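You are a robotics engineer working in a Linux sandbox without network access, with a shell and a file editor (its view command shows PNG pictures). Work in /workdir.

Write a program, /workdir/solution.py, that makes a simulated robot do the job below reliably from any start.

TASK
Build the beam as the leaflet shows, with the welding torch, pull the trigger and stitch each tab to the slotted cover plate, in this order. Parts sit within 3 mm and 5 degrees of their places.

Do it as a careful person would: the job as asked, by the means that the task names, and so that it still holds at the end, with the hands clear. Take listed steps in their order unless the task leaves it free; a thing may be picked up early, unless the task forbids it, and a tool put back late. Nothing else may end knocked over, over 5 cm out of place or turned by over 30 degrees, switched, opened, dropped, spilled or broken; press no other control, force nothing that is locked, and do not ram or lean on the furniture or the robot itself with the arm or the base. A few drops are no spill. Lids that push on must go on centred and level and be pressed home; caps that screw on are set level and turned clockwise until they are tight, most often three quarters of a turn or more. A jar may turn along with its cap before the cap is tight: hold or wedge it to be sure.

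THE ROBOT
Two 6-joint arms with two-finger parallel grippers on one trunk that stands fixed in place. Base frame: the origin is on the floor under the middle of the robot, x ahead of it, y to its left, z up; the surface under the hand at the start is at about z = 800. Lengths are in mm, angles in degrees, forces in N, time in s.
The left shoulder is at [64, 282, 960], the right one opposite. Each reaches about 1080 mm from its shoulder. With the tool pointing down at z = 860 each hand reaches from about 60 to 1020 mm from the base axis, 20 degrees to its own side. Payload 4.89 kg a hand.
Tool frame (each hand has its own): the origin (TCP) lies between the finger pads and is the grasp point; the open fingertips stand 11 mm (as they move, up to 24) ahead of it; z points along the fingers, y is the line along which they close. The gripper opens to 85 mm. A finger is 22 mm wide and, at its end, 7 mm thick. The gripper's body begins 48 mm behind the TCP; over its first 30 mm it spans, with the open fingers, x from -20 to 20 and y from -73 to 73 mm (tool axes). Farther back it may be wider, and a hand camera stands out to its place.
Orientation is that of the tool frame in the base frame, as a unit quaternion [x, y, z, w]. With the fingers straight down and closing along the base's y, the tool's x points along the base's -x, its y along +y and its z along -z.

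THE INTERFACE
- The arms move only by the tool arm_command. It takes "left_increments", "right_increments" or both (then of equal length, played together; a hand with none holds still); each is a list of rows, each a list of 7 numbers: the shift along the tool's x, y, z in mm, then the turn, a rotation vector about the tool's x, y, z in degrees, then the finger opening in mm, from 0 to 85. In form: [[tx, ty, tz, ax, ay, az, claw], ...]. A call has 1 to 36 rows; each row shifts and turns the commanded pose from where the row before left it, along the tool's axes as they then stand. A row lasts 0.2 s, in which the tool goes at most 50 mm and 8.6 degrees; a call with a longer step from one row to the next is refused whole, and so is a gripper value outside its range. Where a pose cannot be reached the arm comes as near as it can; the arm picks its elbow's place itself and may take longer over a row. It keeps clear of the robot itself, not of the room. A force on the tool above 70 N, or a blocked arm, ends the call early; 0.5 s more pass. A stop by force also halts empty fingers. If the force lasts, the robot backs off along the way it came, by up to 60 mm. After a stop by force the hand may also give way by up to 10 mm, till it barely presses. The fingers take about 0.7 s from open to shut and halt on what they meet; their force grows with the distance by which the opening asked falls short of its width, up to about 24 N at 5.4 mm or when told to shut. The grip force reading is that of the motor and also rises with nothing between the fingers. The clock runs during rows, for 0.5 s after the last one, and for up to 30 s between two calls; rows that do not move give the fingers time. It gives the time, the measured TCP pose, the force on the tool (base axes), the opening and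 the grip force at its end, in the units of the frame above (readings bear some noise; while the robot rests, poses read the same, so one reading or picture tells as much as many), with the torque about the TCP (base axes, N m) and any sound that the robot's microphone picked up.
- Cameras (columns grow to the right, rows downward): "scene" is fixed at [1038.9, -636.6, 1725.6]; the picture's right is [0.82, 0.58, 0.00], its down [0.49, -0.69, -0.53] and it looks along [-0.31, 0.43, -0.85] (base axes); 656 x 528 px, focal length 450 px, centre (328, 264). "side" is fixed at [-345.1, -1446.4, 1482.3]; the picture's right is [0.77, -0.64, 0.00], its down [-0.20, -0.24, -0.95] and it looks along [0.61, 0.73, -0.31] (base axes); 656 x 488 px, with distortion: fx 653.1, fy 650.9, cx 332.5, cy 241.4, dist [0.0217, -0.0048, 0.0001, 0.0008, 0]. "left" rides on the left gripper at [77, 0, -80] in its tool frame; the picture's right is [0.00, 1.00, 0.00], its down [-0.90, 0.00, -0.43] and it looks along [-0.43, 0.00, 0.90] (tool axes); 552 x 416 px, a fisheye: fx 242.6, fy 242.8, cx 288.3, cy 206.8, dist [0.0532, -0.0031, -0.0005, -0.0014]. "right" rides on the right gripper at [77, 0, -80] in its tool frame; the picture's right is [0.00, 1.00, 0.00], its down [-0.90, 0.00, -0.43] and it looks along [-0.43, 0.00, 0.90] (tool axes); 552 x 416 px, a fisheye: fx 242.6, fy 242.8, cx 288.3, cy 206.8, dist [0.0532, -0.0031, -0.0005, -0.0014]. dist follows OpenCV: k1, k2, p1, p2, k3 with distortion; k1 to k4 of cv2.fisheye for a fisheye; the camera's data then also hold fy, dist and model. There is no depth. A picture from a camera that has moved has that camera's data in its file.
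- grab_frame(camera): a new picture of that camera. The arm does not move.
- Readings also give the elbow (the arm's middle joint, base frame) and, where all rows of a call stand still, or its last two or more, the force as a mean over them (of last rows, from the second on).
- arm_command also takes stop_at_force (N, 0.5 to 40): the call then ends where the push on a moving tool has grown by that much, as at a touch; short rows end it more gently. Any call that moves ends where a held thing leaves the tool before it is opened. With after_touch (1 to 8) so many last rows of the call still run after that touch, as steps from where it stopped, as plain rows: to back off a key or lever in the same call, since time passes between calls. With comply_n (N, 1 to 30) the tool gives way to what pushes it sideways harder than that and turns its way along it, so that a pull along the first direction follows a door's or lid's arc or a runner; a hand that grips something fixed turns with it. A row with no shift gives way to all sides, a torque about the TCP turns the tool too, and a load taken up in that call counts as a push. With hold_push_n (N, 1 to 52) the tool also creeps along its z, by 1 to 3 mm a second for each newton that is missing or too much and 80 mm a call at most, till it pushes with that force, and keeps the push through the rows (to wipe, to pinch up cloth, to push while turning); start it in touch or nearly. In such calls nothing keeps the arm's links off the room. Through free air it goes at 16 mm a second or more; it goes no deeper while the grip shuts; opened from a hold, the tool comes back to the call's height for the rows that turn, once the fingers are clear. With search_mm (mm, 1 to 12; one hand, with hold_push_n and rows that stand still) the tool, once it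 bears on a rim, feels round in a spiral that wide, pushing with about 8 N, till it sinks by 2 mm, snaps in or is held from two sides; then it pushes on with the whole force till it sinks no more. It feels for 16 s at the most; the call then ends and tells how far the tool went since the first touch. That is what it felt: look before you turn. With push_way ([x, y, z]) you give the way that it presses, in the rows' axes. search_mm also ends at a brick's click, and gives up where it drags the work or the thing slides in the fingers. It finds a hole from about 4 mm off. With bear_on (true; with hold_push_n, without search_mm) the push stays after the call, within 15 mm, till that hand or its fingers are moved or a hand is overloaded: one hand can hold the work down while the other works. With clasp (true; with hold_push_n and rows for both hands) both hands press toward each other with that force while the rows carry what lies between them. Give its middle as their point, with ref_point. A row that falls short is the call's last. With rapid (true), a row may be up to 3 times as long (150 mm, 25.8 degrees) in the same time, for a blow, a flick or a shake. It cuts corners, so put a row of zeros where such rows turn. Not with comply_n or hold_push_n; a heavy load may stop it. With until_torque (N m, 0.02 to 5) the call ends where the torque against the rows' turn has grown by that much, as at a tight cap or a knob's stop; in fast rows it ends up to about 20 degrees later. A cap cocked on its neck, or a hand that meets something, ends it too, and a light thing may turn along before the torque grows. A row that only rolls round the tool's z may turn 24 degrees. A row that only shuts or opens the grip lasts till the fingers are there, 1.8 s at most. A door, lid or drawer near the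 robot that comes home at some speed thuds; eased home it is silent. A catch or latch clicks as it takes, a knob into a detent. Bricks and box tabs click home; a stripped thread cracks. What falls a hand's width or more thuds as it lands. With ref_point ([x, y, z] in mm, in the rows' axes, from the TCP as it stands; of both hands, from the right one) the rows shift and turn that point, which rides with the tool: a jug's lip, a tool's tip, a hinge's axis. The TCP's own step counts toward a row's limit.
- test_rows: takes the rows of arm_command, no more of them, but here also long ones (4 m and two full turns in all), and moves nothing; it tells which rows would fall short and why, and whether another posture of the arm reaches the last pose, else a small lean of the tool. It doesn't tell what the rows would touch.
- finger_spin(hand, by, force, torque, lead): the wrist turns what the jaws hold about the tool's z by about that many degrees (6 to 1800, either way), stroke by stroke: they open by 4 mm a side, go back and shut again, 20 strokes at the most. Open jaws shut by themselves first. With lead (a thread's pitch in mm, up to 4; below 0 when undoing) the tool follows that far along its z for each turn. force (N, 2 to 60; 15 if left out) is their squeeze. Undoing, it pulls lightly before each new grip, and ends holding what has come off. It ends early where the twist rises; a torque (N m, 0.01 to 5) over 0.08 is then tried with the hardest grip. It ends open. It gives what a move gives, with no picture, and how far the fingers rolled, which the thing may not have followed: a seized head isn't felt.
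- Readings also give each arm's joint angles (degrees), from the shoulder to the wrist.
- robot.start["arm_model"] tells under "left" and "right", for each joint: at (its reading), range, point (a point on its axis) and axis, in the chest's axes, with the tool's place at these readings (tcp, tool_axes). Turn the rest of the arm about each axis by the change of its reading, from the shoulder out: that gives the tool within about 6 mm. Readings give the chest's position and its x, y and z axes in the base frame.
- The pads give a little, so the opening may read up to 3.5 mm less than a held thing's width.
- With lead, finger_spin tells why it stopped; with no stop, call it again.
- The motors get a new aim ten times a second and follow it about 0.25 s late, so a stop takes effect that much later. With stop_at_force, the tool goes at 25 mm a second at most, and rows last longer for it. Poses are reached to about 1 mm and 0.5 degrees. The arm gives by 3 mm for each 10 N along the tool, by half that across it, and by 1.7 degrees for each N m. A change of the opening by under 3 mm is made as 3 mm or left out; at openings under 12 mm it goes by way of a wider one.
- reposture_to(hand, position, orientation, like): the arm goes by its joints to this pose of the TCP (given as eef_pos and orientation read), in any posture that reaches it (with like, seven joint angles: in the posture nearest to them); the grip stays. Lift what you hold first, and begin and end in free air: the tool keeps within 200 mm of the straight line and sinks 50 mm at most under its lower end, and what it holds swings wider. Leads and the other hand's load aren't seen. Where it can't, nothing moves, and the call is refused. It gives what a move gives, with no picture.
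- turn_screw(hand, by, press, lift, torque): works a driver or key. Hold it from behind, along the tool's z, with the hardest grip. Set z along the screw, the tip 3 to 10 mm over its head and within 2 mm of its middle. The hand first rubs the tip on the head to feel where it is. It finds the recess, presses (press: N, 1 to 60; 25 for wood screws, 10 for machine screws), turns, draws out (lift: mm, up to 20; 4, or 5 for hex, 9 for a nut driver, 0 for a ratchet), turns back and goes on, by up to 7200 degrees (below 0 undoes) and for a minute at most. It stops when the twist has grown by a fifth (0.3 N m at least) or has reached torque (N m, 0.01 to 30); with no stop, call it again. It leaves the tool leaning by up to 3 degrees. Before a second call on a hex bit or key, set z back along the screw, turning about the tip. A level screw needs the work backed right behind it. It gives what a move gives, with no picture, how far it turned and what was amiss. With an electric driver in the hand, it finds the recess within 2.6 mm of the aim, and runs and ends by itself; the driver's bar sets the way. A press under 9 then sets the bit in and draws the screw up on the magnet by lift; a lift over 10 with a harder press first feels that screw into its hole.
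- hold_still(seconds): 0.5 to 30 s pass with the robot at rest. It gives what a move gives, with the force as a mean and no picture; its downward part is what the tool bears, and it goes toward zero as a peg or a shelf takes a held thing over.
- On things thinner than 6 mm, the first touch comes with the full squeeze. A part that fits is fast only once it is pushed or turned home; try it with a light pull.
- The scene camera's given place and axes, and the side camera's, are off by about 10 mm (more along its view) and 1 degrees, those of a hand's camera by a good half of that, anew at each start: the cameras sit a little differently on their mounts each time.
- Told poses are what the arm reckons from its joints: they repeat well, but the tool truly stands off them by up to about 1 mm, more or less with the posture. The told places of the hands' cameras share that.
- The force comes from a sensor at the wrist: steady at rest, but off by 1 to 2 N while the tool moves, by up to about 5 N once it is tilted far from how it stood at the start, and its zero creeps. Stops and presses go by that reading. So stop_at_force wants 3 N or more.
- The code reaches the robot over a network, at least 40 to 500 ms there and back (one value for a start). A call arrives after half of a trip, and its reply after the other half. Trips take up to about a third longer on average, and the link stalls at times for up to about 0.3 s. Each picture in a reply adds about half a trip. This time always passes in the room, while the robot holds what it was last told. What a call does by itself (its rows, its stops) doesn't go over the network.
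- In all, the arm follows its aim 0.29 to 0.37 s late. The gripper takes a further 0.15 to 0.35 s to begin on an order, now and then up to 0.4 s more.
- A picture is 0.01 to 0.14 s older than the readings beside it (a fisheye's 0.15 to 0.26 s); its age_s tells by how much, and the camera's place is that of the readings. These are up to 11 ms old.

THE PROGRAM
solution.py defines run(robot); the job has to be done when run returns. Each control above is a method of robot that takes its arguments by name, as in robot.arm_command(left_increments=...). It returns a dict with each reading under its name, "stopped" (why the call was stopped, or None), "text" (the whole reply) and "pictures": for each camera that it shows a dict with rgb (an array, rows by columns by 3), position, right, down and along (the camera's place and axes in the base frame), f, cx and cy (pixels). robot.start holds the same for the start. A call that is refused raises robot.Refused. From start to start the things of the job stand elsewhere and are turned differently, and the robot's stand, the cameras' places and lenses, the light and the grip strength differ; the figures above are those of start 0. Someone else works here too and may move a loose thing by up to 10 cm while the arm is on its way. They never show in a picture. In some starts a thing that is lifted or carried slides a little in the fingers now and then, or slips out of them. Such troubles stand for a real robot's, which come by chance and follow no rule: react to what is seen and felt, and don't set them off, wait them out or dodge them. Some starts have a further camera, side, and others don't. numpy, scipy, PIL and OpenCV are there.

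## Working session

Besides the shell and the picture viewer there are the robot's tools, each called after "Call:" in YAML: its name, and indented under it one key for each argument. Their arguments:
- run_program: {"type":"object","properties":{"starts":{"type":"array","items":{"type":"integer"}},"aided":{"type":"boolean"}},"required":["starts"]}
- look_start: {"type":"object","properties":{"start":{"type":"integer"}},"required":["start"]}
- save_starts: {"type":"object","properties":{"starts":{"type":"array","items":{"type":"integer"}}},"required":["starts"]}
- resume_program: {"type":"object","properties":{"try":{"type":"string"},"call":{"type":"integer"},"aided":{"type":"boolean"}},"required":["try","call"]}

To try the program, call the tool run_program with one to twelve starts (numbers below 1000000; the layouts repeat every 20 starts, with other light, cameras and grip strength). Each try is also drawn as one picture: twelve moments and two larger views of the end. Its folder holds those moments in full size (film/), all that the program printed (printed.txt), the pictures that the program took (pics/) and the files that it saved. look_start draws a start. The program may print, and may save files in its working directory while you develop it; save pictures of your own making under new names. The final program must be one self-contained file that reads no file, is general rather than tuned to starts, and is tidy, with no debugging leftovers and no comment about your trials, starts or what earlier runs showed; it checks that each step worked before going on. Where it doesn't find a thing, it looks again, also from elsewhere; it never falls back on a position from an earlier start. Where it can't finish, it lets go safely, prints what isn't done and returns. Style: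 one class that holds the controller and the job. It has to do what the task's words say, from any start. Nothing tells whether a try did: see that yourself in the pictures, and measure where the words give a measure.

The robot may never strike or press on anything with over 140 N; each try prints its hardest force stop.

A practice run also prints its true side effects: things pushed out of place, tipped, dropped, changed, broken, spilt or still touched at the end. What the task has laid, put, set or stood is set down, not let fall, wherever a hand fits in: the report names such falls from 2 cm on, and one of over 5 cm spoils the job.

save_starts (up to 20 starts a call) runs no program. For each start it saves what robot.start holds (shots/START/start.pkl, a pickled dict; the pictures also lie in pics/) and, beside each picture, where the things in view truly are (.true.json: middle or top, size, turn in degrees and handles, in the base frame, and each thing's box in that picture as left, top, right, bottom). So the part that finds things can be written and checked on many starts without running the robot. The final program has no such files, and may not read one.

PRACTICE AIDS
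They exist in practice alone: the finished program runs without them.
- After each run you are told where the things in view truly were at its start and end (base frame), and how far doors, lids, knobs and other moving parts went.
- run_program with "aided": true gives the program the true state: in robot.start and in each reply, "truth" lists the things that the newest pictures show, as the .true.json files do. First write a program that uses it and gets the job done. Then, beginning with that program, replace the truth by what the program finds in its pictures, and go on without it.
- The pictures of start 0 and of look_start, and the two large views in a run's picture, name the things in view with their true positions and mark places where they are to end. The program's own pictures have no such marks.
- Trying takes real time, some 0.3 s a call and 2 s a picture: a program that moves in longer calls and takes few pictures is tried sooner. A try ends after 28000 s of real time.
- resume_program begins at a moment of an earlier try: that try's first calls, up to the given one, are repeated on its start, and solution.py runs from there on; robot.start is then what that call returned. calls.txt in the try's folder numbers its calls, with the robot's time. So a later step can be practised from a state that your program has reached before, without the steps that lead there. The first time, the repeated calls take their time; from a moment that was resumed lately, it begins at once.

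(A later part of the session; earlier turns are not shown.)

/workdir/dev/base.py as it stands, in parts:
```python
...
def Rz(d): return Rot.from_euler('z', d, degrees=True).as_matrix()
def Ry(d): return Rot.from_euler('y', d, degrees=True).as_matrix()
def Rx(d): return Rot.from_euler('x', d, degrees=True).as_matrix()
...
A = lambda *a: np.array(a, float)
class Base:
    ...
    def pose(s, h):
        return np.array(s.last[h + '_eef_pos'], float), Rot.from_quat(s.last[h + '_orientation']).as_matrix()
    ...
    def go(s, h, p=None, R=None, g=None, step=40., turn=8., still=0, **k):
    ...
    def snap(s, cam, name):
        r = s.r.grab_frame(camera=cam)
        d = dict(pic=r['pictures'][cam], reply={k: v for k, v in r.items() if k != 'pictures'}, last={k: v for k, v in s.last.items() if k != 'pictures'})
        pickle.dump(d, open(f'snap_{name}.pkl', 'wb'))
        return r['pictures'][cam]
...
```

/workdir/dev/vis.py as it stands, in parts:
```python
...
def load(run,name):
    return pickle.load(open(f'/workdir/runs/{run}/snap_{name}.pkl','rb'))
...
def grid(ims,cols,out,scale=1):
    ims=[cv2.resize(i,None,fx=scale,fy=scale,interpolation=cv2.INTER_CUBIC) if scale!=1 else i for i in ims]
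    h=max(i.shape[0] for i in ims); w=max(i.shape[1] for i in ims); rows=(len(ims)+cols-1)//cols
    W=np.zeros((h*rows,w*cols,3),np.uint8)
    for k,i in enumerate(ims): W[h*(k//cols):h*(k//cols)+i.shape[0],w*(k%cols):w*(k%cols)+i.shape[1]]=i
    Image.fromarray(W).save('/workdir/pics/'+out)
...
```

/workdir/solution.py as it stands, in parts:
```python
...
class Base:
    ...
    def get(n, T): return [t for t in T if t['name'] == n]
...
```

```bash
cd /workdir/dev; cat > kin.py <<'EOF'
from base import *
M = pickle.load(open('/workdir/shots/0/start.pkl','rb'))['arm_model']
CH = A(0,0,960)
IDX=[0,1,3,4,5,6]
def fk(h,q,full=False):
    m=M[h]; R=np.eye(3); t=np.zeros(3); ax=[]; pt=[]
    for i,v in zip(IDX,q):
        a=np.array(m['axis'][i]); a=a/np.linalg.norm(a); p=np.array(m['point'][i])
        ax.append(R@a); pt.append(R@p+t+CH)
        Q=Rot.from_rotvec(a*np.radians(v-m['at'][i])).as_matrix()
        t=t+R@(p-Q@p); R=R@Q
    P=R@np.array(m['tcp'])+t+CH; O=R@np.array(m['tool_axes']).T
    return (P,O,np.array(ax),np.array(pt)) if full else (P,O)
def home(h): return np.array(M[h]['at'])[IDX]
def ik(h,P,O,q=None,it=60):
    q=home(h) if q is None else q.copy(); rg=np.array(M[h]['range'])[IDX]
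    for k in range(it):
        p,o,ax,pt=fk(h,q,True)
        e=np.r_[P-p,200*Rot.from_matrix(O@o.T).as_rotvec()]
        if np.linalg.norm(e)<0.1: break
        J=np.vstack([np.cross(ax,p-pt).T,200*ax.T])
        d=np.degrees(np.linalg.solve(J.T@J+25*np.eye(6),J.T@e)); d*=min(1,12/np.abs(d).max())
        q=np.clip(q+d,rg[:,0],rg[:,1])
    return q,np.linalg.norm(e)
def torch_frame(yaw,gam,roll):
    a=A(0,1,0); b=A(-1,0,0); n=A(0,0,1)
    Q=Rz(yaw)@Ry(-roll)@Rz(gam)
    return Q@a,Q@b,Q@n
def hand(a,b,n,lean,camside):
    z=np.sin(np.radians(lean))*a-np.cos(np.radians(lean))*n
    x=camside*(np.cos(np.radians(lean))*a+np.sin(np.radians(lean))*n)
    return np.array([x,np.cross(z,x),z]).T
EOF
cat > k1.py <<'EOF'
from kin import *
import itertools
for roll,gam,yaw in [(90,32,0),(90,45,0),(70,45,0),(70,45,15),(60,45,0),(60,45,20),(75,50,20)]:
  a,b,n=torch_frame(yaw,gam,roll)
  d=a*np.cos(np.radians(38))+b*np.sin(np.radians(38))
  print('roll',roll,'gam',gam,'yaw',yaw,'nozzle',np.degrees(np.arccos(-d[2])).round(0),'H',(-313.6*a-91.3*b).round(),'a',a.round(2))
  for h,lean,cs,off in [('right',20,-1,0),('right',50,1,0),('left',-20,1,44),('left',-50,-1,44)]:
    out=[]
    for J,yk in [((635,-185),-75),((685,-185),-75),((735,-135),-75),((585,-135),-75),((585,-35),75),((685,15),75)]:
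        tip=A(J[0],J[1]+yk,859); P=tip-(313.6-off)*a-91.3*b
        q,e=ik(h,P,hand(a,b,n,lean,cs))
        out.append('%s'%(q[[2,3,4,5]].round().astype(int).tolist(),) if e<1 else 'X%d'%e)
    print('   ',h,lean,' '.join(out))
EOF
python3 k1.py
```

```text
roll 90 gam 32 yaw 0 nozzle 20.0 H [   0. -218.  244.] a [-0.    0.85 -0.53]
    right 20 [133, 216, 33, -137] [125, 216, 38, -134] [118, 216, 47, -130] [143, 219, 34, -136] [135, 226, 80, -122] [117, 220, 85, -121]
    right 50 [118, 121, 24, -19] [112, 132, 24, -10] [108, 150, 27, 7] [127, 121, 24, -19] [132, 186, 43, 40] [114, 188, 50, 46]
    left -20 X262 X289 X224 [15, 203, 130, -69] [90, 241, 118, -65] [86, 238, 107, -63]
    left -50 X158 X349 X320 [34, 227, 94, 110] [90, 259, 79, 117] [82, 255, 70, 121]
roll 90 gam 45 yaw 0 nozzle 7.0 H [   0. -157.  286.] a [-0.    0.71 -0.71]
    right 20 [133, 205, 46, -147] [125, 205, 50, -145] [117, 206, 58, -142] [141, 206, 49, -146] [127, 210, 94, -132] [109, 206, 96, -132]
    right 50 [117, 134, 36, -6] [111, 139, 37, -1] [105, 149, 41, 10] [125, 135, 37, -3] [121, 170, 62, 37] [104, 170, 65, 40]
    left -20 X144 X307 X70 [35, 217, 131, -59] [96, 246, 117, -54] [91, 243, 106, -51]
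    left -50 X40 X112 X110 [39, 238, 97, 118] [92, 268, 82, 128] [83, 263, 74, 133]
roll 70 gam 45 yaw 0 nozzle 21.0 H [  98. -157.  269.] a [-0.24  0.71 -0.66]
    right 20 [112, 170, 58, -152] [104, 169, 59, -150] [96, 169, 65, -145] [120, 172, 61, -149] [109, 177, 88, -129] [90, 172, 90, -128]
    right 50 [91, 114, 48, 2] [83, 114, 48, 5] [75, 118, 50, 12] [100, 118, 48, 6] [98, 141, 59, 37] [79, 138, 61, 41]
    left -20 X111 X318 X131 [38, 188, 128, -38] [93, 217, 112, -40] [85, 213, 103, -41]
    left -50 X28 X95 X197 [38, 219, 101, 133] [90, 247, 84, 138] [79, 241, 76, 141]
roll 70 gam 45 yaw 15 nozzle 21.0 H [ 135. -126.  269.] a [-0.42  0.62 -0.66]
    right 20 [103, 159, 48, -164] [94, 158, 49, -162] [85, 159, 53, -157] [112, 163, 50, -161] [102, 174, 72, -139] [81, 167, 75, -138]
    right 50 [76, 98, 47, -13] [66, 97, 47, -11] [57, 99, 47, -4] [87, 104, 47, -10] [86, 128, 52, 21] [62, 123, 54, 25]
    left -20 X339 X369 X364 [13, 173, 143, -35] [85, 212, 129, -38] [77, 208, 120, -39]
    left -50 X311 X334 X267 [24, 213, 116, 127] [86, 245, 100, 133] [76, 239, 92, 135]
roll 60 gam 45 yaw 0 nozzle 31.0 H [ 143. -157.  248.] a [-0.35  0.71 -0.61]
    right 20 [101, 155, 62, -152] [92, 153, 64, -151] [83, 153, 67, -146] [109, 158, 65, -149] [99, 163, 85, -128] [78, 156, 87, -127]
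    right 50 [77, 103, 52, 5] [67, 101, 53, 7] [57, 102, 53, 14] [88, 108, 53, 9] [86, 127, 58, 37] [63, 122, 60, 40]
    left -20 X289 X391 X162 [35, 173, 123, -29] [89, 202, 109, -34] [80, 199, 100, -37]
    left -50 X250 X377 X374 [37, 209, 101, 140] [88, 236, 83, 143] [76, 230, 75, 144]
roll 60 gam 45 yaw 20 nozzle 31.0 H [188. -99. 248.] a [-0.57  0.54 -0.61]
    right 20 [88, 141, 52, -169] [78, 139, 53, -168] [67, 138, 56, -162] [97, 146, 54, -165] [87, 155, 70, -143] [63, 147, 71, -142]
    right 50 [54, 83, 53, -12] [39, 77, 53, -11] [15, 70, 52, -6] [68, 90, 53, -9] [64, 107, 54, 17] [28, 94, 54, 20]
    left -20 X229 X415 X275 [14, 156, 142, -19] [82, 195, 128, -27] [72, 192, 121, -30]
    left -50 X337 X406 X358 [24, 203, 122, 136] [84, 234, 105, 139] [73, 228, 97, 141]
roll 75 gam 50 yaw 20 nozzle 15.0 H [118. -97. 289.] a [-0.41  0.54 -0.74]
    right 20 [106, 162, 44, -170] [97, 161, 45, -169] [88, 163, 50, -163] [114, 166, 47, -167] [103, 177, 71, -146] [82, 171, 73, -144]
    right 50 [79, 100, 47, -19] [69, 99, 47, -17] [60, 101, 48, -11] [89, 105, 47, -15] [85, 128, 54, 15] [62, 123, 56, 19]
    left -20 X364 X402 X364 X112 [84, 220, 136, -39] [77, 216, 127, -39]
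    left -50 X364 X315 X390 [17, 219, 122, 121] [85, 253, 107, 130] [75, 246, 99, 133]
```

```bash
cd /workdir/dev; cat >> kin.py <<'EOF'
def ext(h,P,O,flip=1):
    s=1 if h=='left' else -1
    W=P-242*O[:,2]-A(60,420*s,960); r=np.hypot(W[0],W[1]); d=127.
    rho=np.sqrt(r*r-d*d); th=np.arctan2(W[1],W[0])+s*np.arctan2(d,rho)
    u=A(np.cos(th),np.sin(th),0); l=s*A(np.sin(th),-np.cos(th),0)
    e=s*np.cross(l,O[:,2]); sn=np.linalg.norm(e); e=flip*e/sn
    return np.hypot(rho-100*e@u,W[2]-100*e[2]),np.degrees(np.arccos(l@O[:,2])),np.degrees(np.arctan2(e[2],e@u))
EOF
cat > k2.py <<'EOF'
from kin import *
tips=[A(685,-260,859),A(735,-210,859)]
for yaw in (20,0,-20,-40):
 for roll,gam in [(90,45),(90,55),(90,65),(90,75),(105,52),(105,65),(75,65)]:
  a,b,n=torch_frame(yaw,gam,roll)
  d=a*np.cos(np.radians(38))+b*np.sin(np.radians(38))
  s='yaw %d roll %d gam %d noz %d H %s'%(yaw,roll,gam,np.degrees(np.arccos(-d[2])),(-313.6*a-91.3*b).round())
  for h,lean,cs,off,fl in [('right',20,-1,0,1),('right',50,1,0,1),('left',0,1,44,1),('left',-20,1,44,1),('left',-20,1,44,-1),('left',-50,-1,44,1),('left',-50,-1,44,-1)]:
    r=[ext(h,t-(313.6-off)*a-91.3*b,hand(a,b,n,lean,cs),fl) for t in tips]
    r=max(r); s+=' | %s%d%s %d/%d'%(h[0],lean,'f' if fl<0 else '',r[0],r[1])
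  print(s)
EOF
python3 k2.py
```

```text
yaw 20 roll 90 gam 45 noz 7 H [  54. -148.  286.] | r20 507/36 | r50 604/33 | l0 978/166 | l-20 964/147 | l-20f 895/147 | l-50 922/113 | l-50f 809/113
yaw 20 roll 90 gam 55 noz 3 H [ 36. -99. 309.] | r20 493/45 | r50 591/42 | l0 933/165 | l-20 937/147 | l-20f 853/147 | l-50 911/115 | l-50f 776/115
yaw 20 roll 90 gam 65 noz 13 H [ 17. -47. 323.] | r20 483/54 | r50 582/53 | l0 885/164 | l-20 909/148 | l-20f 810/148 | l-50 899/117 | l-50f 745/117
yaw 20 roll 90 gam 75 noz 23 H [ -2.   7. 327.] | r20 477/65 | r50 575/65 | l0 836/163 | l-20 879/150 | l-20f 767/150 | l-50 888/120 | l-50f 717/120
yaw 20 roll 105 gam 52 noz 15 H [ -32. -141.  293.] | r20 430/33 | r50 479/27 | l0 1022/161 | l-20 969/140 | l-20f 818/140 | l-50 922/105 | l-50f 764/105
yaw 20 roll 105 gam 65 noz 19 H [-61. -75. 312.] | r20 393/46 | r50 452/42 | l0 958/161 | l-20 928/140 | l-20f 764/140 | l-50 905/107 | l-50f 727/107
yaw 20 roll 75 gam 65 noz 19 H [ 96. -18. 312.] | r20 588/62 | r50 707/61 | l0 849/154 | l-20 873/150 | l-20f 887/150 | l-50 892/126 | l-50f 777/126
yaw 0 roll 90 gam 45 noz 6 H [   0. -157.  286.] | r20 427/59 | r50 500/41 | l0 885/146 | l-20 867/127 | l-20f 828/127 | l-50 868/95 | l-50f 765/95
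yaw 0 roll 90 gam 55 noz 3 H [   0. -105.  309.] | r20 441/70 | r50 519/54 | l0 844/144 | l-20 841/128 | l-20f 795/128 | l-50 859/98 | l-50f 737/98
yaw 0 roll 90 gam 65 noz 12 H [  0. -50. 323.] | r20 462/81 | r50 542/67 | l0 801/142 | l-20 814/129 | l-20f 760/129 | l-50 850/102 | l-50f 711/102
yaw 0 roll 90 gam 75 noz 23 H [  0.   7. 327.] | r20 486/92 | r50 568/81 | l0 758/140 | l-20 786/130 | l-20f 725/130 | l-50 841/107 | l-50f 687/107
yaw 0 roll 105 gam 52 noz 14 H [ -79. -121.  293.] | r20 350/63 | r50 391/43 | l0 874/145 | l-20 856/124 | l-20f 742/124 | l-50 864/90 | l-50f 710/90
yaw 0 roll 105 gam 65 noz 19 H [-84. -50. 312.] | r20 367/81 | r50 413/65 | l0 812/143 | l-20 818/124 | l-20f 694/124 | l-50 851/95 | l-50f 679/95
yaw 0 roll 75 gam 65 noz 19 H [ 84. -50. 312.] | r20 565/81 | r50 666/69 | l0 815/136 | l-20 816/128 | l-20f 840/128 | l-50 852/107 | l-50f 758/107
yaw -20 roll 90 gam 45 noz 7 H [ -54. -148.  286.] | r20 381/89 | r50 421/58 | l0 790/124 | l-20 785/105 | l-20f 759/105 | l-50 833/75 | l-50f 727/75
yaw -20 roll 90 gam 55 noz 3 H [-36. -99. 309.] | r20 426/100 | r50 472/72 | l0 760/121 | l-20 766/105 | l-20f 736/105 | l-50 829/80 | l-50f 707/80
yaw -20 roll 90 gam 65 noz 13 H [-17. -47. 323.] | r20 474/110 | r50 526/86 | l0 729/118 | l-20 748/105 | l-20f 712/105 | l-50 825/85 | l-50f 689/85
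yaw -20 roll 90 gam 75 noz 23 H [  2.   7. 327.] | r20 524/119 | r50 580/98 | l0 700/114 | l-20 729/106 | l-20f 689/106 | l-50 820/91 | l-50f 674/91
yaw -20 roll 105 gam 52 noz 15 H [-115.  -87.  293.] | r20 344/102 | r50 350/72 | l0 752/123 | l-20 762/104 | l-20f 668/104 | l-50 826/75 | l-50f 668/75
yaw -20 roll 105 gam 65 noz 19 H [-96. -18. 312.] | r20 412/119 | r50 422/95 | l0 704/119 | l-20 735/104 | l-20f 634/104 | l-50 821/81 | l-50f 648/81
yaw -20 roll 75 gam 65 noz 19 H [ 61. -75. 312.] | r20 556/102 | r50 631/79 | l0 775/114 | l-20 775/105 | l-20f 804/105 | l-50 836/87 | l-50f 746/87
yaw -40 roll 90 gam 45 noz 6 H [-101. -120.  286.] | r20 389/124 | r50 383/84 | l0 707/99 | l-20 726/80 | l-20f 704/80 | l-50 826/52 | l-50f 700/56
yaw -40 roll 90 gam 55 noz 3 H [-68. -80. 309.] | r20 452/131 | r50 460/96 | l0 694/96 | l-20 721/80 | l-20f 694/80 | l-50 831/58 | l-50f 690/62
yaw -40 roll 90 gam 65 noz 12 H [-32. -38. 323.] | r20 515/137 | r50 536/106 | l0 683/91 | l-20 717/80 | l-20f 685/80 | l-50 834/64 | l-50f 683/64
yaw -40 roll 90 gam 75 noz 23 H [  5.   5. 327.] | r20 576/142 | r50 611/114 | l0 674/87 | l-20 717/75 | l-20f 678/75 | l-50 836/71 | l-50f 681/71
yaw -40 roll 105 gam 52 noz 14 H [-138.  -42.  293.] | r20 417/141 | r50 371/109 | l0 662/97 | l-20 704/80 | l-20f 612/80 | l-50 820/58 | l-50f 644/60
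yaw -40 roll 105 gam 65 noz 19 H [-96.  16. 312.] | r20 501/150 | r50 473/123 | l0 640/92 | l-20 696/80 | l-20f 598/80 | l-50 825/66 | l-50f 640/66
yaw -40 roll 75 gam 65 noz 19 H [ 32. -92. 312.] | r20 562/122 | r50 608/92 | l0 746/91 | l-20 756/80 | l-20f 786/80 | l-50 848/63 | l-50f 747/63
```

```bash
cd /workdir; cat >> dev/base.py <<'EOF'

def torch_frame(yaw, gam, roll):
    Q = Rz(yaw) @ Ry(-roll) @ Rz(gam)
    return Q @ A(0, 1, 0), Q @ A(-1, 0, 0), Q @ A(0, 0, 1)
def hand(a, b, n, lean, camside):
    z = np.sin(np.radians(lean)) * a - np.cos(np.radians(lean)) * n
    x = camside * (np.cos(np.radians(lean)) * a + np.sin(np.radians(lean)) * n)
    return np.array([x, np.cross(z, x), z]).T
def extra(r): return [l for l in r['text'].split('\n') if not l.startswith(('left', 'right', 'chest', 'time', 'stops so'))]
EOF
cat > dev/e6.py <<'EOF'
def run(robot):
    b = Base(robot); b.quiet = True
    def rep(tag, cam='scene'):
        r = robot.hold_still(seconds=0.5); b.last = r
        b.snap(cam, tag)
        T = robot.hold_still(seconds=0.5)['truth']
        P, R = b.pose('right')
        s = ''
        for t in T:
            if t['name'] in ('welding torch', 'torch trigger', 'gas nozzle'):
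                d = np.array(t['centre']) - P
                s += ' %s %s' % (t['name'][-6:], (np.array(F) @ d).round(0))
        print(tag, r['right_grip_width'], r['right_finger_force'], r['right_force'], 'Tq(a,b,n)', (np.array(F) @ np.array(r['right_torque'])).round(2), s, np.round(r['right_joint angles']), extra(r))
    F = torch_frame(-2.3, 0, 0)
    R = hand(*F, 20, -1)
    H = A(832, -463, 816)
    back = -8
    b.go('right', H - 90 * R[:, 2], R, g=65)
    b.go('right', H + back * R[:, 2], R, step=15)
    b.go('right', g=0, still=5); rep('shut')
    def to(Hn, yaw, gam, roll, tag):
        nonlocal F
        F = torch_frame(yaw, gam, roll); R = hand(*F, 20, -1)
        b.go('right', Hn + back * R[:, 2], R, step=15, turn=5); rep(tag)
    to(A(832, -463, 850), -2.3, 0, 0, 'lift')
    to(A(770, -440, 910), 0, 0, 45, 'r45')
    to(A(740, -430, 1000), 0, 0, 80, 'r80')
    def Hof(tip, yaw, gam, roll):
        a, bb, n = torch_frame(yaw, gam, roll)
        return tip - 315.6 * a - 91.3 * bb
    to(Hof(A(700, -150, 900), 0, 20, 90), 0, 20, 90, 'g20')
    to(Hof(A(635, -160, 890), 0, 45, 90), 0, 45, 90, 'g45')
    to(Hof(A(635, -160, 890), -20, 45, 90), -20, 45, 90, 'y-20')
    to(Hof(A(635, -110, 890), -20, 45, 90), -20, 45, 90, 't4')
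    to(Hof(A(635, -260, 890), -20, 45, 90), -20, 45, 90, 't1')
    b.snap('side', 'side')
EOF
cat dev/base.py dev/e6.py > solution.py; tail -2 runs/006_start0/calls.txt
```

```text
82 164.8 s grab_frame
83 168.9 s arm_command
```

Call:
resume_program:
  try: "runs/006_start0"
  call: 83
  aided: true

```text
start 0: the program ran to its end; ended at 221 s after 39 calls; force stops 0; side effects: none; picture: runs/007_start0/film.png
truly, at the start (base frame, mm): long notched rail middle [665.0, 197.0, 829.0], turned 0.0 degrees; long notched rail middle [665.0, 157.0, 829.0], turned 0.0 degrees; short cross rib middle [584.0, 87.0, 831.0], turned -90.0 degrees; short cross rib middle [638.0, 87.0, 831.0], turned -90.0 degrees; short cross rib middle [692.0, 87.0, 831.0], turned -90.0 degrees; short cross rib middle [746.0, 87.0, 831.0], turned -90.0 degrees; slotted cover plate middle [665.0, -9.0, 827.0], turned 0.0 degrees; welding torch middle [795.0, -341.0, 814.0], turned -144.0 degrees; trigger mode dial middle [780.0, 395.0, 1068.0], turned to 0.0 degrees (shut 0.0, open 70.0); current dial middle [780.0, 515.0, 1068.0], turned to 100.0 degrees (shut 0.0, open 200.0); welding magnet middle [605.0, 276.0, 808.0], turned 10.0 degrees; steel test coupon middle [600.0, -385.0, 803.0], turned -86.0 degrees; magnetic earth clamp middle [595.0, 415.0, 831.0], turned -90.0 degrees; welder power switch middle [780.0, 530.0, 985.0], turned to 90.0 degrees (shut 0.0, open 90.0); beam jig middle [635.0, -185.0, 813.0], turned -90.0 degrees; steel test coupon middle [682.0, -393.0, 803.0], turned -94.0 degrees
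truly, at the end (base frame, mm): long notched rail middle [615.0, -185.0, 832.0], turned -90.0 degrees; long notched rail middle [655.0, -185.0, 832.0], turned -90.0 degrees; short cross rib middle [636.0, -259.0, 834.0], turned 0.0 degrees; short cross rib middle [636.0, -210.0, 834.0], turned 0.0 degrees; short cross rib middle [636.0, -160.0, 834.0], turned 0.0 degrees; short cross rib middle [636.0, -109.0, 834.0], turned 0.0 degrees; slotted cover plate middle [636.0, -184.0, 854.0], turned -90.0 degrees; welding torch middle [790.0, -300.0, 814.0], turned -149.0 degrees; magnetic earth clamp middle [595.0, 415.0, 831.0], turned -90.0 degrees; welding magnet middle [605.0, 276.0, 808.0], turned 10.0 degrees; trigger mode dial middle [780.0, 395.0, 1068.0], turned to 0.0 degrees (shut 0.0, open 70.0); steel test coupon middle [600.0, -385.0, 803.0], turned -86.0 degrees; current dial middle [780.0, 515.0, 1068.0], turned to 100.0 degrees (shut 0.0, open 200.0); welder power switch middle [780.0, 530.0, 985.0], turned to 90.0 degrees (shut 0.0, open 90.0); steel test coupon middle [682.0, -393.0, 803.0], turned -94.0 degrees; earth plug middle [758.0, 520.0, 875.0], turned -90.0 degrees
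truly, parts that move: trigger mode dial turns from 0 (shut) to 70 (open) degrees: 0 at the start, 0 to 0 on the way, 0 at the end; current dial turns from 0 (shut) to 200 (open) degrees: 100 at the start, 100 to 100 on the way, 100 at the end; welder power switch turns from 0 (shut) to 90 (open) degrees: 90 at the start, 90 to 90 on the way, 90 at the end; torch trigger slides from 0 (shut) to 4 (open) mm: -0 at the start, -0 to -0 on the way, -0 at the end
shut 35.6 23.1 [1.4, -0.8, 4.4] Tq(a,b,n) [ 0.2  -0.02  0.14]   torch [124.  42. -12.] rigger [ 49.  23. -11.] [ -19.   48.    0.   68.  111.   71. -108.] []
lift 35.6 23.8 [-0.3, 0.2, -9.2] Tq(a,b,n) [-0.1   0.09  0.02]   torch [125.  42. -14.] rigger [ 48.  23. -12.] [ -19.   47.    0.   67.  108.   71. -108.] []
r45 35.6 23.8 [-2.1, 0.8, -8.9] Tq(a,b,n) [ 0.22  0.24 -0.18]   torch [123.  41.   7.] rigger [48. 23. -5.] [ -25.   30.    0.  112.  176.   54. -112.] []
STOP stopped in row 7 (right hand): the held thing left the tool; the commanded pose is now the measured one
go right [ 732.6 -432.7 1001.3] err [-0.6   0.64  0.39] [-0.26  0.09  0.03] F [-2.2, 1.4, -0.9] w 24.9 t 192.1
r80 0.0 19.1 [-2.1, 0.6, -1.0] Tq(a,b,n) [-0.15  0.18 -0.1 ]   torch [132. 175. -90.] rigger [ 55. 172. -97.] [-29.  36.   0. 119. 231.  42. -98.] []
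g20 0.0 19.3 [-2.2, 1.3, -1.0] Tq(a,b,n) [-0.03  0.34 -0.07]   torch [207. 223. -97.] rigger [ 134.  249. -105.] [ -30.   22.    0.  125.  227.   42. -116.] []
g45 0.0 19.3 [-2.2, 1.3, -0.4] Tq(a,b,n) [ 0.14  0.27 -0.  ]   torch [ 273.  244. -162.] [ -16.   -3.    0.  131.  202.   60. -142.] []
y-20 0.0 19.0 [-2.2, 1.6, 1.0] Tq(a,b,n) [0.19 0.15 0.  ]   torch [ 316.  201. -201.] [   0.   -7.    0.  135.  204.   96. -132.] []
t4 0.0 19.0 [-2.1, 0.6, 0.4] Tq(a,b,n) [ 0.07  0.11 -0.01]   torch [ 283.  234. -217.] [  10.   -3.    0.  132.  204.  105. -130.] []
t1 0.0 18.8 [-1.6, 0.9, 0.8] Tq(a,b,n) [0.15 0.09 0.03]   torch [ 382.  134. -167.] [ -21.  -12.    0.  139.  202.   75. -137.] []
```

View /workdir/runs/007_start0/film.png

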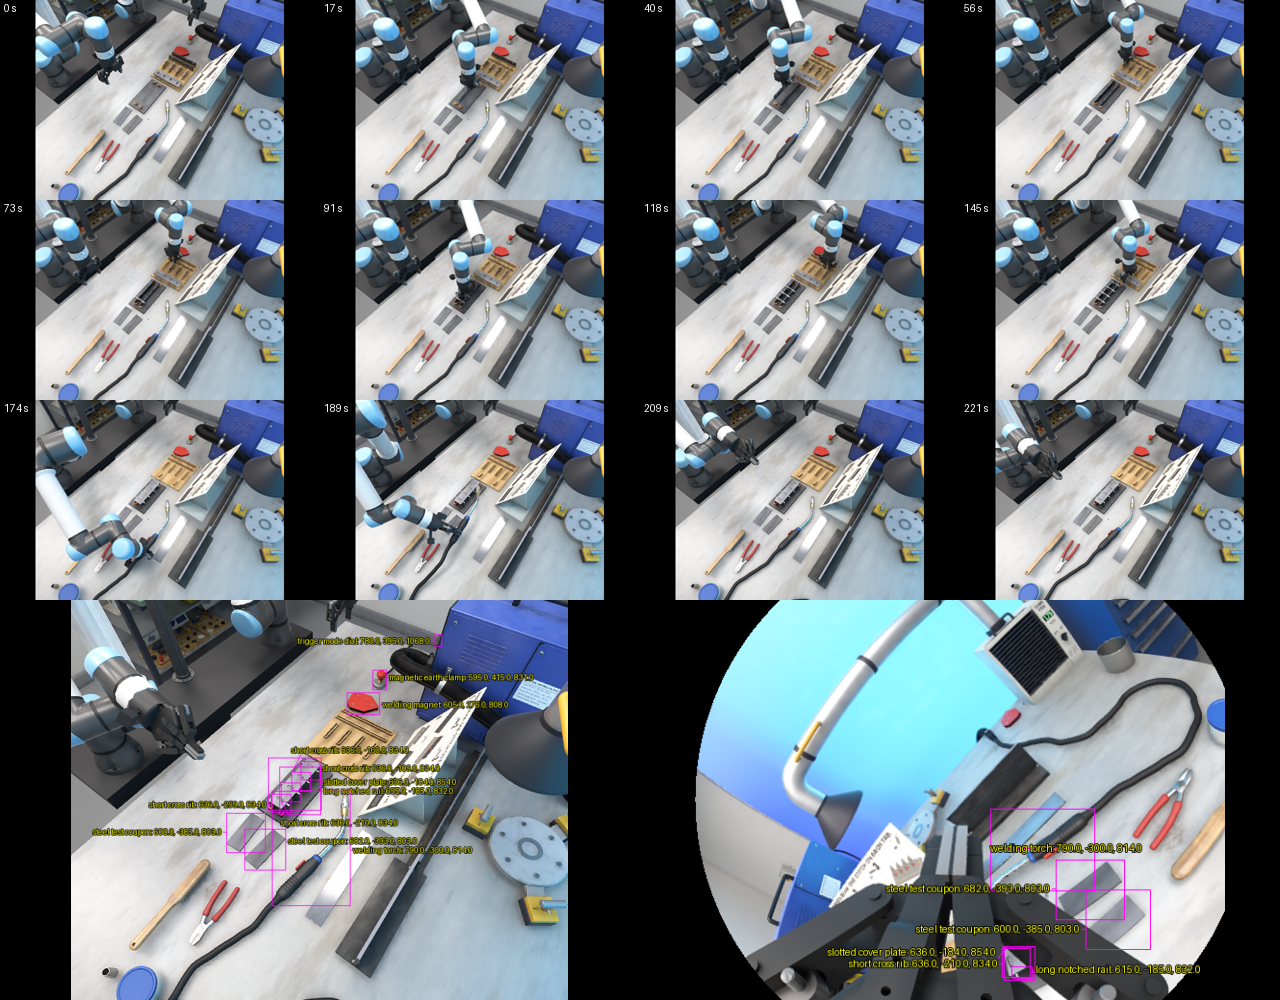

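```bash
cd /workdir/dev; python3 -c "
from vis import *
r='007_start0'
grid([load(r,n)['pic']['rgb'][180:528,100:460].copy() for n in ['lift','r45','r80']],3,'a.png',1.8)
"
```

```text
(no output)
```

View /workdir/pics/a.png

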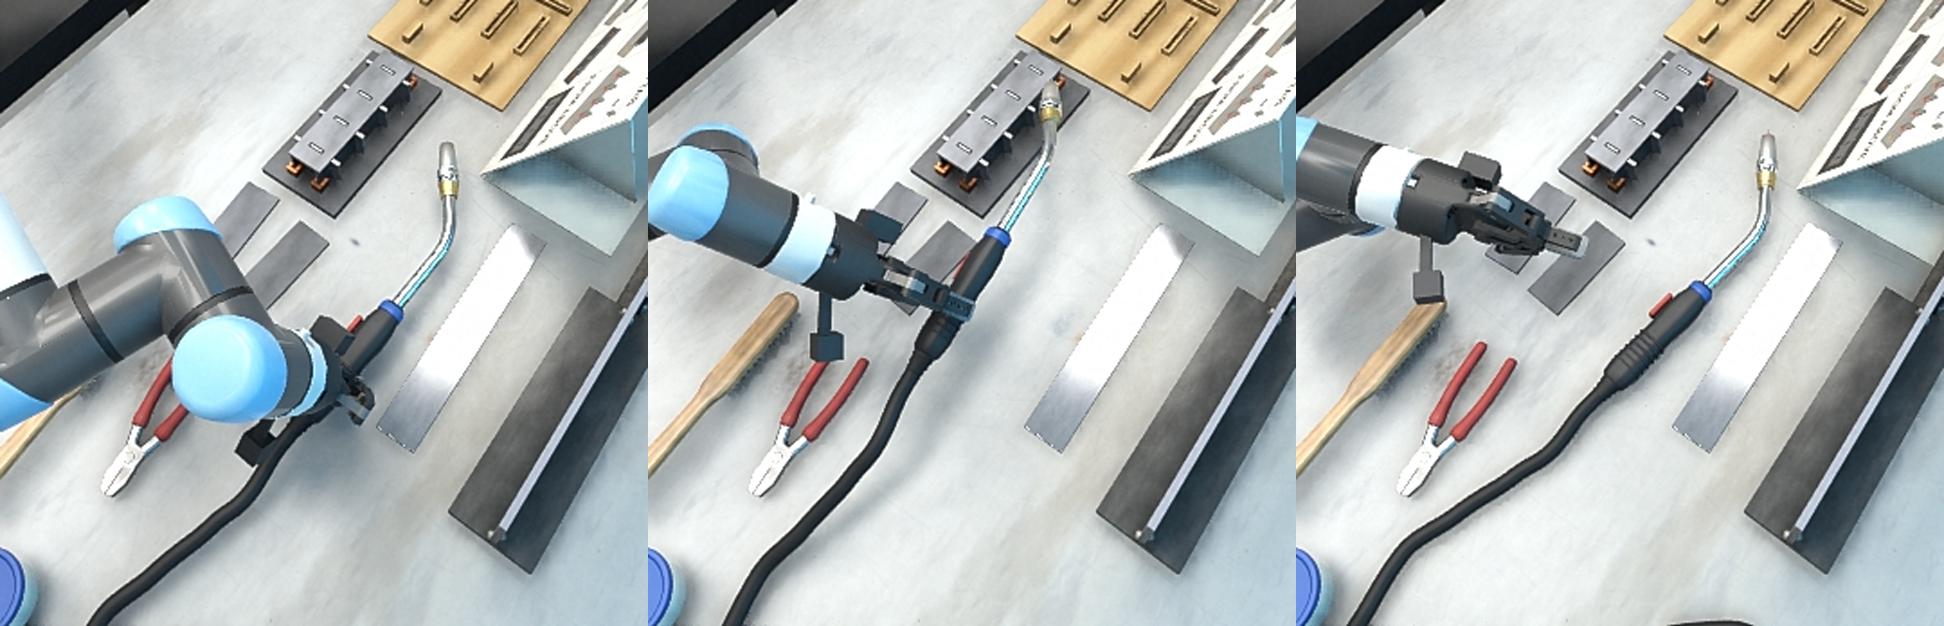

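```bash
cd /workdir; cat > dev/e7.py <<'EOF'
def run(robot):
    b = Base(robot); b.quiet = True
    def rep(tag, cam='scene'):
        b.snap('right', tag + 'r')
        T = robot.grab_frame(camera='scene')['truth']
        r = b.last
        P, R = b.pose('right')
        s = ''
        for t in T:
            if t['name'] in ('welding torch', 'torch trigger', 'gas nozzle'):
                d = np.array(t['centre']) - P
                s += ' %s %s' % (t['name'][-6:], (np.array(F) @ d).round(0))
                if 'axis' in t: s += str((np.array(F) @ t['axis']).round(2))
        print(tag, r['right_grip_width'], r['right_force'], 'Tq', (np.array(F) @ np.array(r['right_torque'])).round(2), s, extra(r))
        if r['right_grip_width'] < 20: raise SystemExit
    F = torch_frame(-2.3, 0, 0)
    LEAN = 0
    R = hand(*F, LEAN, -1)
    H = A(832, -461, 816)
    back = -6.5
    b.go('right', H - 90 * R[:, 2], R, g=65)
    b.go('right', H + back * R[:, 2], R, step=15)
    b.go('right', g=0, still=5); rep('shut')
    def to(Hn, yaw, gam, roll, tag):
        nonlocal F
        F = torch_frame(yaw, gam, roll); R = hand(*F, LEAN, -1)
        b.go('right', Hn + back * R[:, 2], R, step=10, turn=3, still=2); rep(tag)
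    try:
        to(A(832, -461, 850), -2.3, 0, 0, 'lift')
        to(A(820, -461, 870), 0, 0, 15, 'r15')
        to(A(810, -461, 885), 0, 0, 30, 'r30')
        to(A(800, -461, 900), 0, 0, 45, 'r45')
        to(A(790, -461, 920), 0, 0, 60, 'r60')
        to(A(780, -461, 960), 0, 0, 72, 'r72')
        to(A(770, -461, 1000), 0, 10, 80, 'r80')
        to(A(760, -440, 1050), 0, 20, 85, 'g20')
        to(A(740, -400, 1100), 0, 30, 90, 'g30')
        to(A(700, -350, 1180), 0, 45, 90, 'g45')
        to(A(635, -317, 1180), 0, 45, 90, 'x')
    except SystemExit: pass
EOF
cat dev/base.py dev/e7.py > solution.py
```

```text
(no output)
```

Call:
resume_program:
  try: "runs/006_start0"
  call: 83
  aided: true

```text
start 0: the program ran to its end; ended at 199 s after 26 calls; force stops 0; side effects: none; picture: runs/008_start0/film.png
truly, at the start (base frame, mm): long notched rail middle [665.0, 197.0, 829.0], turned 0.0 degrees; long notched rail middle [665.0, 157.0, 829.0], turned 0.0 degrees; short cross rib middle [584.0, 87.0, 831.0], turned -90.0 degrees; short cross rib middle [638.0, 87.0, 831.0], turned -90.0 degrees; short cross rib middle [692.0, 87.0, 831.0], turned -90.0 degrees; short cross rib middle [746.0, 87.0, 831.0], turned -90.0 degrees; slotted cover plate middle [665.0, -9.0, 827.0], turned 0.0 degrees; welding torch middle [795.0, -341.0, 814.0], turned -144.0 degrees; trigger mode dial middle [780.0, 395.0, 1068.0], turned to 0.0 degrees (shut 0.0, open 70.0); current dial middle [780.0, 515.0, 1068.0], turned to 100.0 degrees (shut 0.0, open 200.0); welding magnet middle [605.0, 276.0, 808.0], turned 10.0 degrees; steel test coupon middle [600.0, -385.0, 803.0], turned -86.0 degrees; magnetic earth clamp middle [595.0, 415.0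, 831.0], turned -90.0 degrees; welder power switch middle [780.0, 530.0, 985.0], turned to 90.0 degrees (shut 0.0, open 90.0); beam jig middle [635.0, -185.0, 813.0], turned -90.0 degrees; steel test coupon middle [682.0, -393.0, 803.0], turned -94.0 degrees
truly, at the end (base frame, mm): long notched rail middle [615.0, -185.0, 832.0], turned -90.0 degrees; long notched rail middle [655.0, -185.0, 832.0], turned -90.0 degrees; short cross rib middle [636.0, -259.0, 834.0], turned 0.0 degrees; short cross rib middle [636.0, -210.0, 834.0], turned 0.0 degrees; short cross rib middle [636.0, -160.0, 834.0], turned 0.0 degrees; short cross rib middle [636.0, -109.0, 834.0], turned 0.0 degrees; slotted cover plate middle [636.0, -184.0, 854.0], turned -90.0 degrees; welding torch middle [808.0, -331.0, 814.0], turned -148.0 degrees; torch trigger middle [818.0, -409.0, 815.0], slid to -0.0 (shut 0.0, open 4.0); steel test coupon middle [682.0, -393.0, 803.0], turned -94.0 degrees; pliers middle [683.0, -612.0, 808.0], turned -82.0 degrees; steel test coupon middle [600.0, -385.0, 803.0], turned -86.0 degrees; flat steel plate middle [908.0, -329.0, 803.0], turned -88.0 degrees; magnetic earth clamp middle [595.0, 415.0, 831.0], turned -90.0 degrees; welding magnet middle [605.0, 276.0, 808.0], turned 10.0 degrees; wire brush middle [595.0, -650.0, 820.0], turned 93.0 degrees
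truly, parts that move: trigger mode dial turns from 0 (shut) to 70 (open) degrees: 0 at the start, 0 to 0 on the way, 0 at the end; current dial turns from 0 (shut) to 200 (open) degrees: 100 at the start, 100 to 100 on the way, 100 at the end; welder power switch turns from 0 (shut) to 90 (open) degrees: 90 at the start, 90 to 90 on the way, 90 at the end; torch trigger slides from 0 (shut) to 4 (open) mm: -0 at the start, -0 to -0 on the way, -0 at the end
shut 35.6 [-1.1, 0.4, 4.1] Tq [0.03 0.02 0.01]   torch [119.  42. -10.] rigger [44. 23. -9.][ 0.   -1.    0.04] []
lift 35.6 [0.4, -0.1, -8.4] Tq [-0.04  0.07 -0.01]   torch [119.  42. -11.] rigger [ 43.  23. -10.][ 0.   -1.    0.03] []
r15 35.6 [-0.1, 0.0, -8.5] Tq [ 0.08 -0.05 -0.06]   torch [119.  42. -10.] rigger [44. 23. -9.][ 0.   -1.    0.03] []
r30 35.6 [-1.0, 0.4, -7.7] Tq [ 0.15  0.03 -0.09]   torch [119.  41.  -2.] rigger [44. 23. -7.][ 0. -1. -0.] []
r45 35.6 [-1.3, 0.7, -8.3] Tq [ 0.28  0.11 -0.19]   torch [118.  42.   5.] rigger [43. 23. -3.][ 0.   -1.   -0.08] []
r60 36.4 [-2.0, -0.1, -8.3] Tq [ 0.47  0.14 -0.35]   torch [116.  40.  18.] rigger [42. 22.  0.][ 0.04 -0.96 -0.29] []
r72 36.7 [-3.2, 0.2, -9.1] Tq [ 0.53  0.42 -0.57]   torch [112.  30.  34.] rigger [40. 18.  5.][ 0.12 -0.79 -0.61] []
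STOP stopped in row 5 (right hand): the held thing left the tool; the commanded pose is now the measured one
go right [ 763.6 -461.  1001.1] err [ 1.6   0.7  -4.63] [ 1.42  1.37 -0.54] F [-1.7, 1.5, 0.2] w 15.7 t 197.7
r80 15.7 [-1.7, 1.5, 0.2] Tq [ 0.03  0.27 -0.05]   torch [157. 147. -74.] rigger [ 80. 158. -84.][-0.15 -0.19 -0.97] ['heard: thud', 'stopped in row 5 (right hand): the held thing left the tool; the commanded pose is now the measured one']
```

```bash
cd /workdir; cat > dev/tx.py <<'EOF'

def tframe(yaw, pitch, roll):
    Q = Rz(yaw) @ Rx(-pitch) @ Ry(-roll)
    return np.array([Q @ A(0, 1, 0), Q @ A(-1, 0, 0), Q @ A(0, 0, 1)]).T
TP = {'welding torch': A(118.4, 41.8, -1), 'torch trigger': A(43.1, 22.7, 0), 'gas nozzle': A(291.3, 73.7, -2)}
TIP = A(313.6, 91.3, -2.5)
def angles(F):
    a, b, n = F.T
    yaw = np.degrees(np.arctan2(-a[0], a[1])); pitch = -np.degrees(np.arcsin(a[2]))
    roll = np.degrees(np.arctan2(-b[2], n[2]))
    d = F @ A(np.cos(np.radians(38)), np.sin(np.radians(38)), 0)
    return np.round([yaw, pitch, roll, -np.degrees(np.arcsin(d[2]))], 1)
class TX(Base):
    def est(s, cams=('scene',)):
        from scipy.optimize import least_squares
        T = {}
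        for c in cams:
            for t in s.r.grab_frame(camera=c)['truth']: T[t['name']] = t
        s.T = T
        def res(x):
            F = s.F @ Rot.from_rotvec(x[3:]).as_matrix(); o = s.O + x[:3]; r = [x[3:] * .5]
            for n, p in TP.items():
                if n in T:
                    if n == 'torch trigger': p = p - A(0, T[n]['now'], 0)
                    r.append(o + F @ p - T[n]['centre'])
                    if 'axis' in T[n]: r.append(100 * (F @ A(0, -1, .04) - T[n]['axis']))
                    if 'handles' in T[n]: r.append(o - T[n]['handles'][0])
            if 'welding torch' in T:
                d = F @ A(.788, .616, -.017); r.append([30 * (np.arccos(-d[2] * -1) - np.radians(T['welding torch']['tilt'])) * 0])
            return np.concatenate(r)
        x = least_squares(res, np.zeros(6)).x
        s.O = s.O + x[:3]; s.F = s.F @ Rot.from_rotvec(x[3:]).as_matrix()
        return x
    def rep(s, tag, cams=('scene',)):
        x = s.est(cams); r = s.last
        print(tag, 'ypr,el', angles(s.F), 'tip', (s.O + s.F @ TIP).round(0), 'slip', np.degrees(x[3:]).round(0), 'seen', ''.join(n.split()[1][1] for n in TP if n in s.T), 'w', r['right_grip_width'], r['left_grip_width'], 'F', r['right_force'], r['left_force'], 'Tq', (s.F.T @ np.array(r['right_torque'])).round(2), 'trig', s.T.get('torch trigger', {}).get('now'), extra(r))
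    def carry(s, O, F, hands=('right',), step=10, turn=3, n=None, still=0, grips=None, **k):
        rv = Rot.from_matrix(F @ s.F.T).as_rotvec()
        t0, t1 = s.O + s.F @ TIP, O + F @ TIP
        n = n or int(max(1, np.ceil(max(np.linalg.norm(O - s.O), np.linalg.norm(t1 - t0)) / step), np.ceil(np.degrees(np.linalg.norm(rv)) / turn)))
        rows = {}
        for h in hands:
            p0, R0 = s.aim[h]; p, R = p0, R0; rows[h] = []
            for i in range(1, n + 1):
                Q = Rot.from_rotvec(rv * i / n).as_matrix()
                q = t0 + (t1 - t0) * i / n + Q @ (p0 - t0); S = Q @ R0
                rows[h].append([float(v) for v in [*(R.T @ (q - p)), *Rot.from_matrix(R.T @ S).as_rotvec(degrees=True), s.grip[h]]]); p, R = q, S
            rows[h] += [[0, 0, 0, 0, 0, 0, s.grip[h]]] * still
            s.aim[h] = (p, R)
        for i in range(0, n + still, 36):
            s.last = s.r.arm_command(**{h + '_increments': rows[h][i:i + 36] for h in hands}, **k)
            if s.last['stopped']:
                print('STOP', s.last['stopped'])
                for h in hands: s.aim[h] = s.pose(h)
                break
        for h in hands:
            e = np.linalg.norm(s.pose(h)[0] - s.aim[h][0])
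            if e > 4: print('off', h, round(e, 1), extra(s.last))
        s.O, s.F = O, F
    def tip_to(s, tip, F=None, **k):
        F = s.F if F is None else F
        s.carry(np.array(tip, float) - F @ TIP, F, **k)
    def take(s, at=0, lean=0, cam=-1):
        s.O, s.F = A(832, -461, 815), tframe(-2.3, 0, 0)
        R = hand(*s.F.T, lean, cam); H = s.O + s.F @ A(at, 0, 1)
        s.go('right', H - 90 * R[:, 2], R, g=65)
        s.go('right', H - (7 + .1 * lean) * R[:, 2], R, step=15)
        s.go('right', g=0, still=5)
EOF
cat > dev/e8.py <<'EOF'
def run(robot):
    b = TX(robot); b.quiet = True
    b.take(-25, 15); b.rep('shut')
    b.tip_to((753, -144, 815), tframe(-2.3, 8, 0)); b.rep('p8')
    b.tip_to((753, -144, 850), tframe(-2.3, 10, 15)); b.rep('p10')
    b.tip_to((730, -144, 885), tframe(-5, 12, 25)); b.rep('up')
    b.tip_to((635, -110, 885), tframe(-15, 15, 30)); b.rep('over')
    b.tip_to((635, -110, 885), tframe(-15, 20, 35)); b.rep('over2')
    R = hand(*b.F.T, -20, 1); T = b.O + b.F @ A(46, 4.5, 0)
    b.go('left', T - 150 * R[:, 2], R, g=65); b.rep('left near', ('scene', 'left'))
    T = b.O + b.F @ A(46, 4.5, 0)
    b.go('left', T - 7 * R[:, 2], R, step=15, still=2); print(b.pose('left')[0] - b.aim['left'][0]); b.rep('left in', ('scene', 'left'))
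    b.go('left', g=50, still=2)
    b.tip_to((636, -109, 862), hands=('left', 'right'), still=2); b.rep('down', ('scene', 'left'))
    b.snap('scene', 'a'); b.snap('side', 'as')
EOF
cat dev/base.py dev/tx.py dev/e8.py > solution.py
```

```text
(no output)
```

Call:
resume_program:
  try: "runs/006_start0"
  call: 83
  aided: true

```text
start 0: the program ran to its end; ended at 208 s after 26 calls; force stops 0; side effects: none; picture: runs/009_start0/film.png
truly, at the start (base frame, mm): long notched rail middle [665.0, 197.0, 829.0], turned 0.0 degrees; long notched rail middle [665.0, 157.0, 829.0], turned 0.0 degrees; short cross rib middle [584.0, 87.0, 831.0], turned -90.0 degrees; short cross rib middle [638.0, 87.0, 831.0], turned -90.0 degrees; short cross rib middle [692.0, 87.0, 831.0], turned -90.0 degrees; short cross rib middle [746.0, 87.0, 831.0], turned -90.0 degrees; slotted cover plate middle [665.0, -9.0, 827.0], turned 0.0 degrees; welding torch middle [795.0, -341.0, 814.0], turned -144.0 degrees; trigger mode dial middle [780.0, 395.0, 1068.0], turned to 0.0 degrees (shut 0.0, open 70.0); current dial middle [780.0, 515.0, 1068.0], turned to 100.0 degrees (shut 0.0, open 200.0); welding magnet middle [605.0, 276.0, 808.0], turned 10.0 degrees; steel test coupon middle [600.0, -385.0, 803.0], turned -86.0 degrees; magnetic earth clamp middle [595.0, 415.0, 831.0], turned -90.0 degrees; welder power switch middle [780.0, 530.0, 985.0], turned to 90.0 degrees (shut 0.0, open 90.0); beam jig middle [635.0, -185.0, 813.0], turned -90.0 degrees; steel test coupon middle [682.0, -393.0, 803.0], turned -94.0 degrees
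truly, at the end (base frame, mm): long notched rail middle [615.0, -185.0, 832.0], turned -90.0 degrees; long notched rail middle [655.0, -185.0, 832.0], turned -90.0 degrees; short cross rib middle [636.0, -259.0, 834.0], turned 0.0 degrees; short cross rib middle [636.0, -210.0, 834.0], turned 0.0 degrees; short cross rib middle [636.0, -160.0, 834.0], turned 0.0 degrees; short cross rib middle [636.0, -109.0, 834.0], turned 0.0 degrees; slotted cover plate middle [636.0, -184.0, 854.0], turned -90.0 degrees; welding torch middle [675.0, -271.0, 890.0], turned -142.0 degrees; torch trigger middle [694.0, -347.0, 897.0], slid to -0.0 (shut 0.0, open 4.0); steel test coupon middle [682.0, -393.0, 803.0], turned -94.0 degrees; gas nozzle middle [644.0, -99.0, 873.0], turned -142.0 degrees; steel test coupon middle [600.0, -385.0, 803.0], turned -86.0 degrees; beam jig middle [635.0, -185.0, 813.0], turned -90.0 degrees; pliers middle [683.0, -612.0, 808.0], turned -82.0 degrees; flat steel plate middle [908.0, -329.0, 803.0], turned -88.0 degrees; beam parts board middle [665.0, 85.0, 812.0], turned -90.0 degrees
truly, parts that move: trigger mode dial turns from 0 (shut) to 70 (open) degrees: 0 at the start, 0 to 0 on the way, 0 at the end; current dial turns from 0 (shut) to 200 (open) degrees: 100 at the start, 100 to 100 on the way, 100 at the end; welder power switch turns from 0 (shut) to 90 (open) degrees: 90 at the start, 90 to 90 on the way, 90 at the end; torch trigger slides from 0 (shut) to 4 (open) mm: -0 at the start, -0 to -0 on the way, -0 at the end
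shut ypr,el [-2.3  0.  -0.  -0. ] tip [ 753. -144.  812.] slip [ 0.  0. -0.] seen or w 35.6 85.1 F [1.2, -1.0, 2.2] [-0.1, 0.0, 0.4] Tq [0.12 0.01 0.04] trig -0.0 []
p8 ypr,el [-2.1  7.4 -0.5  5.5] tip [ 751. -144.  817.] slip [ 0. -1.  0.] seen or w 35.6 85.1 F [0.2, 0.1, -8.9] [0.1, -0.2, 0.3] Tq [ 0.01 -0.01  0.01] trig -0.0 []
p10 ypr,el [ 0.8 -3.8 12.2  4.4] tip [ 733. -139.  934.] slip [  3. -14.  -0.] seen or w 35.6 85.1 F [-0.7, 0.1, -9.8] [0.1, 0.0, 0.3] Tq [ 0.08  0.06 -0.19] trig -0.0 []
up ypr,el [  6.5 -10.6  16.6   1.7] tip [ 659. -146. 1028.] slip [  8. -25.   3.] seen or w 36.1 85.1 F [-1.3, 0.0, -8.4] [0.3, -0.4, 0.5] Tq [ 0.14 -0.1  -0.37] trig -0.0 []
over ypr,el [ 3.8 -6.  21.3  8.1] tip [ 521.  -99. 1021.] slip [  7. -27.   8.] seen oro w 36.1 85.1 F [2.7, -0.5, -7.3] [0.1, -0.1, 0.4] Tq [ 0.33 -1.11  0.21] trig -0.0 []
off right 19.2 []
over2 ypr,el [-0.4  6.9  3.   7.3] tip [ 552. -100.  987.] slip [ 28. -17.   9.] seen oro w 36.4 85.1 F [3.8, 0.1, -7.0] [0.3, -0.1, 0.1] Tq [ 0.31 -1.23  0.65] trig -0.0 []
left near ypr,el [-0.5  6.9  3.   7.2] tip [ 552. -100.  987.] slip [ 0. -0. -0.] seen oro w 36.4 65.2 F [2.7, 0.3, -7.0] [0.3, 0.1, 0.0] Tq [ 0.25 -1.22  0.78] trig -0.0 []
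[-60.02043081 250.58068833  94.42227719]
left in ypr,el [-0.5  6.9  3.   7.2] tip [ 552. -100.  987.] slip [ 0. -0. -0.] seen oro w 36.4 65.2 F [2.7, 0.5, -6.9] [0.6, 0.3, 0.3] Tq [ 0.25 -1.23  0.77] trig -0.0 []
off left 320.5 []
off right 18.6 []
down ypr,el [-0.1  6.7 -7.4  0.8] tip [626. -77. 872.] slip [10. -0.  0.] seen oro w 35.3 50.4 F [1.3, -0.4, -5.5] [0.1, 0.1, 0.5] Tq [ 0.13 -0.74  0.26] trig -0.0 []
```

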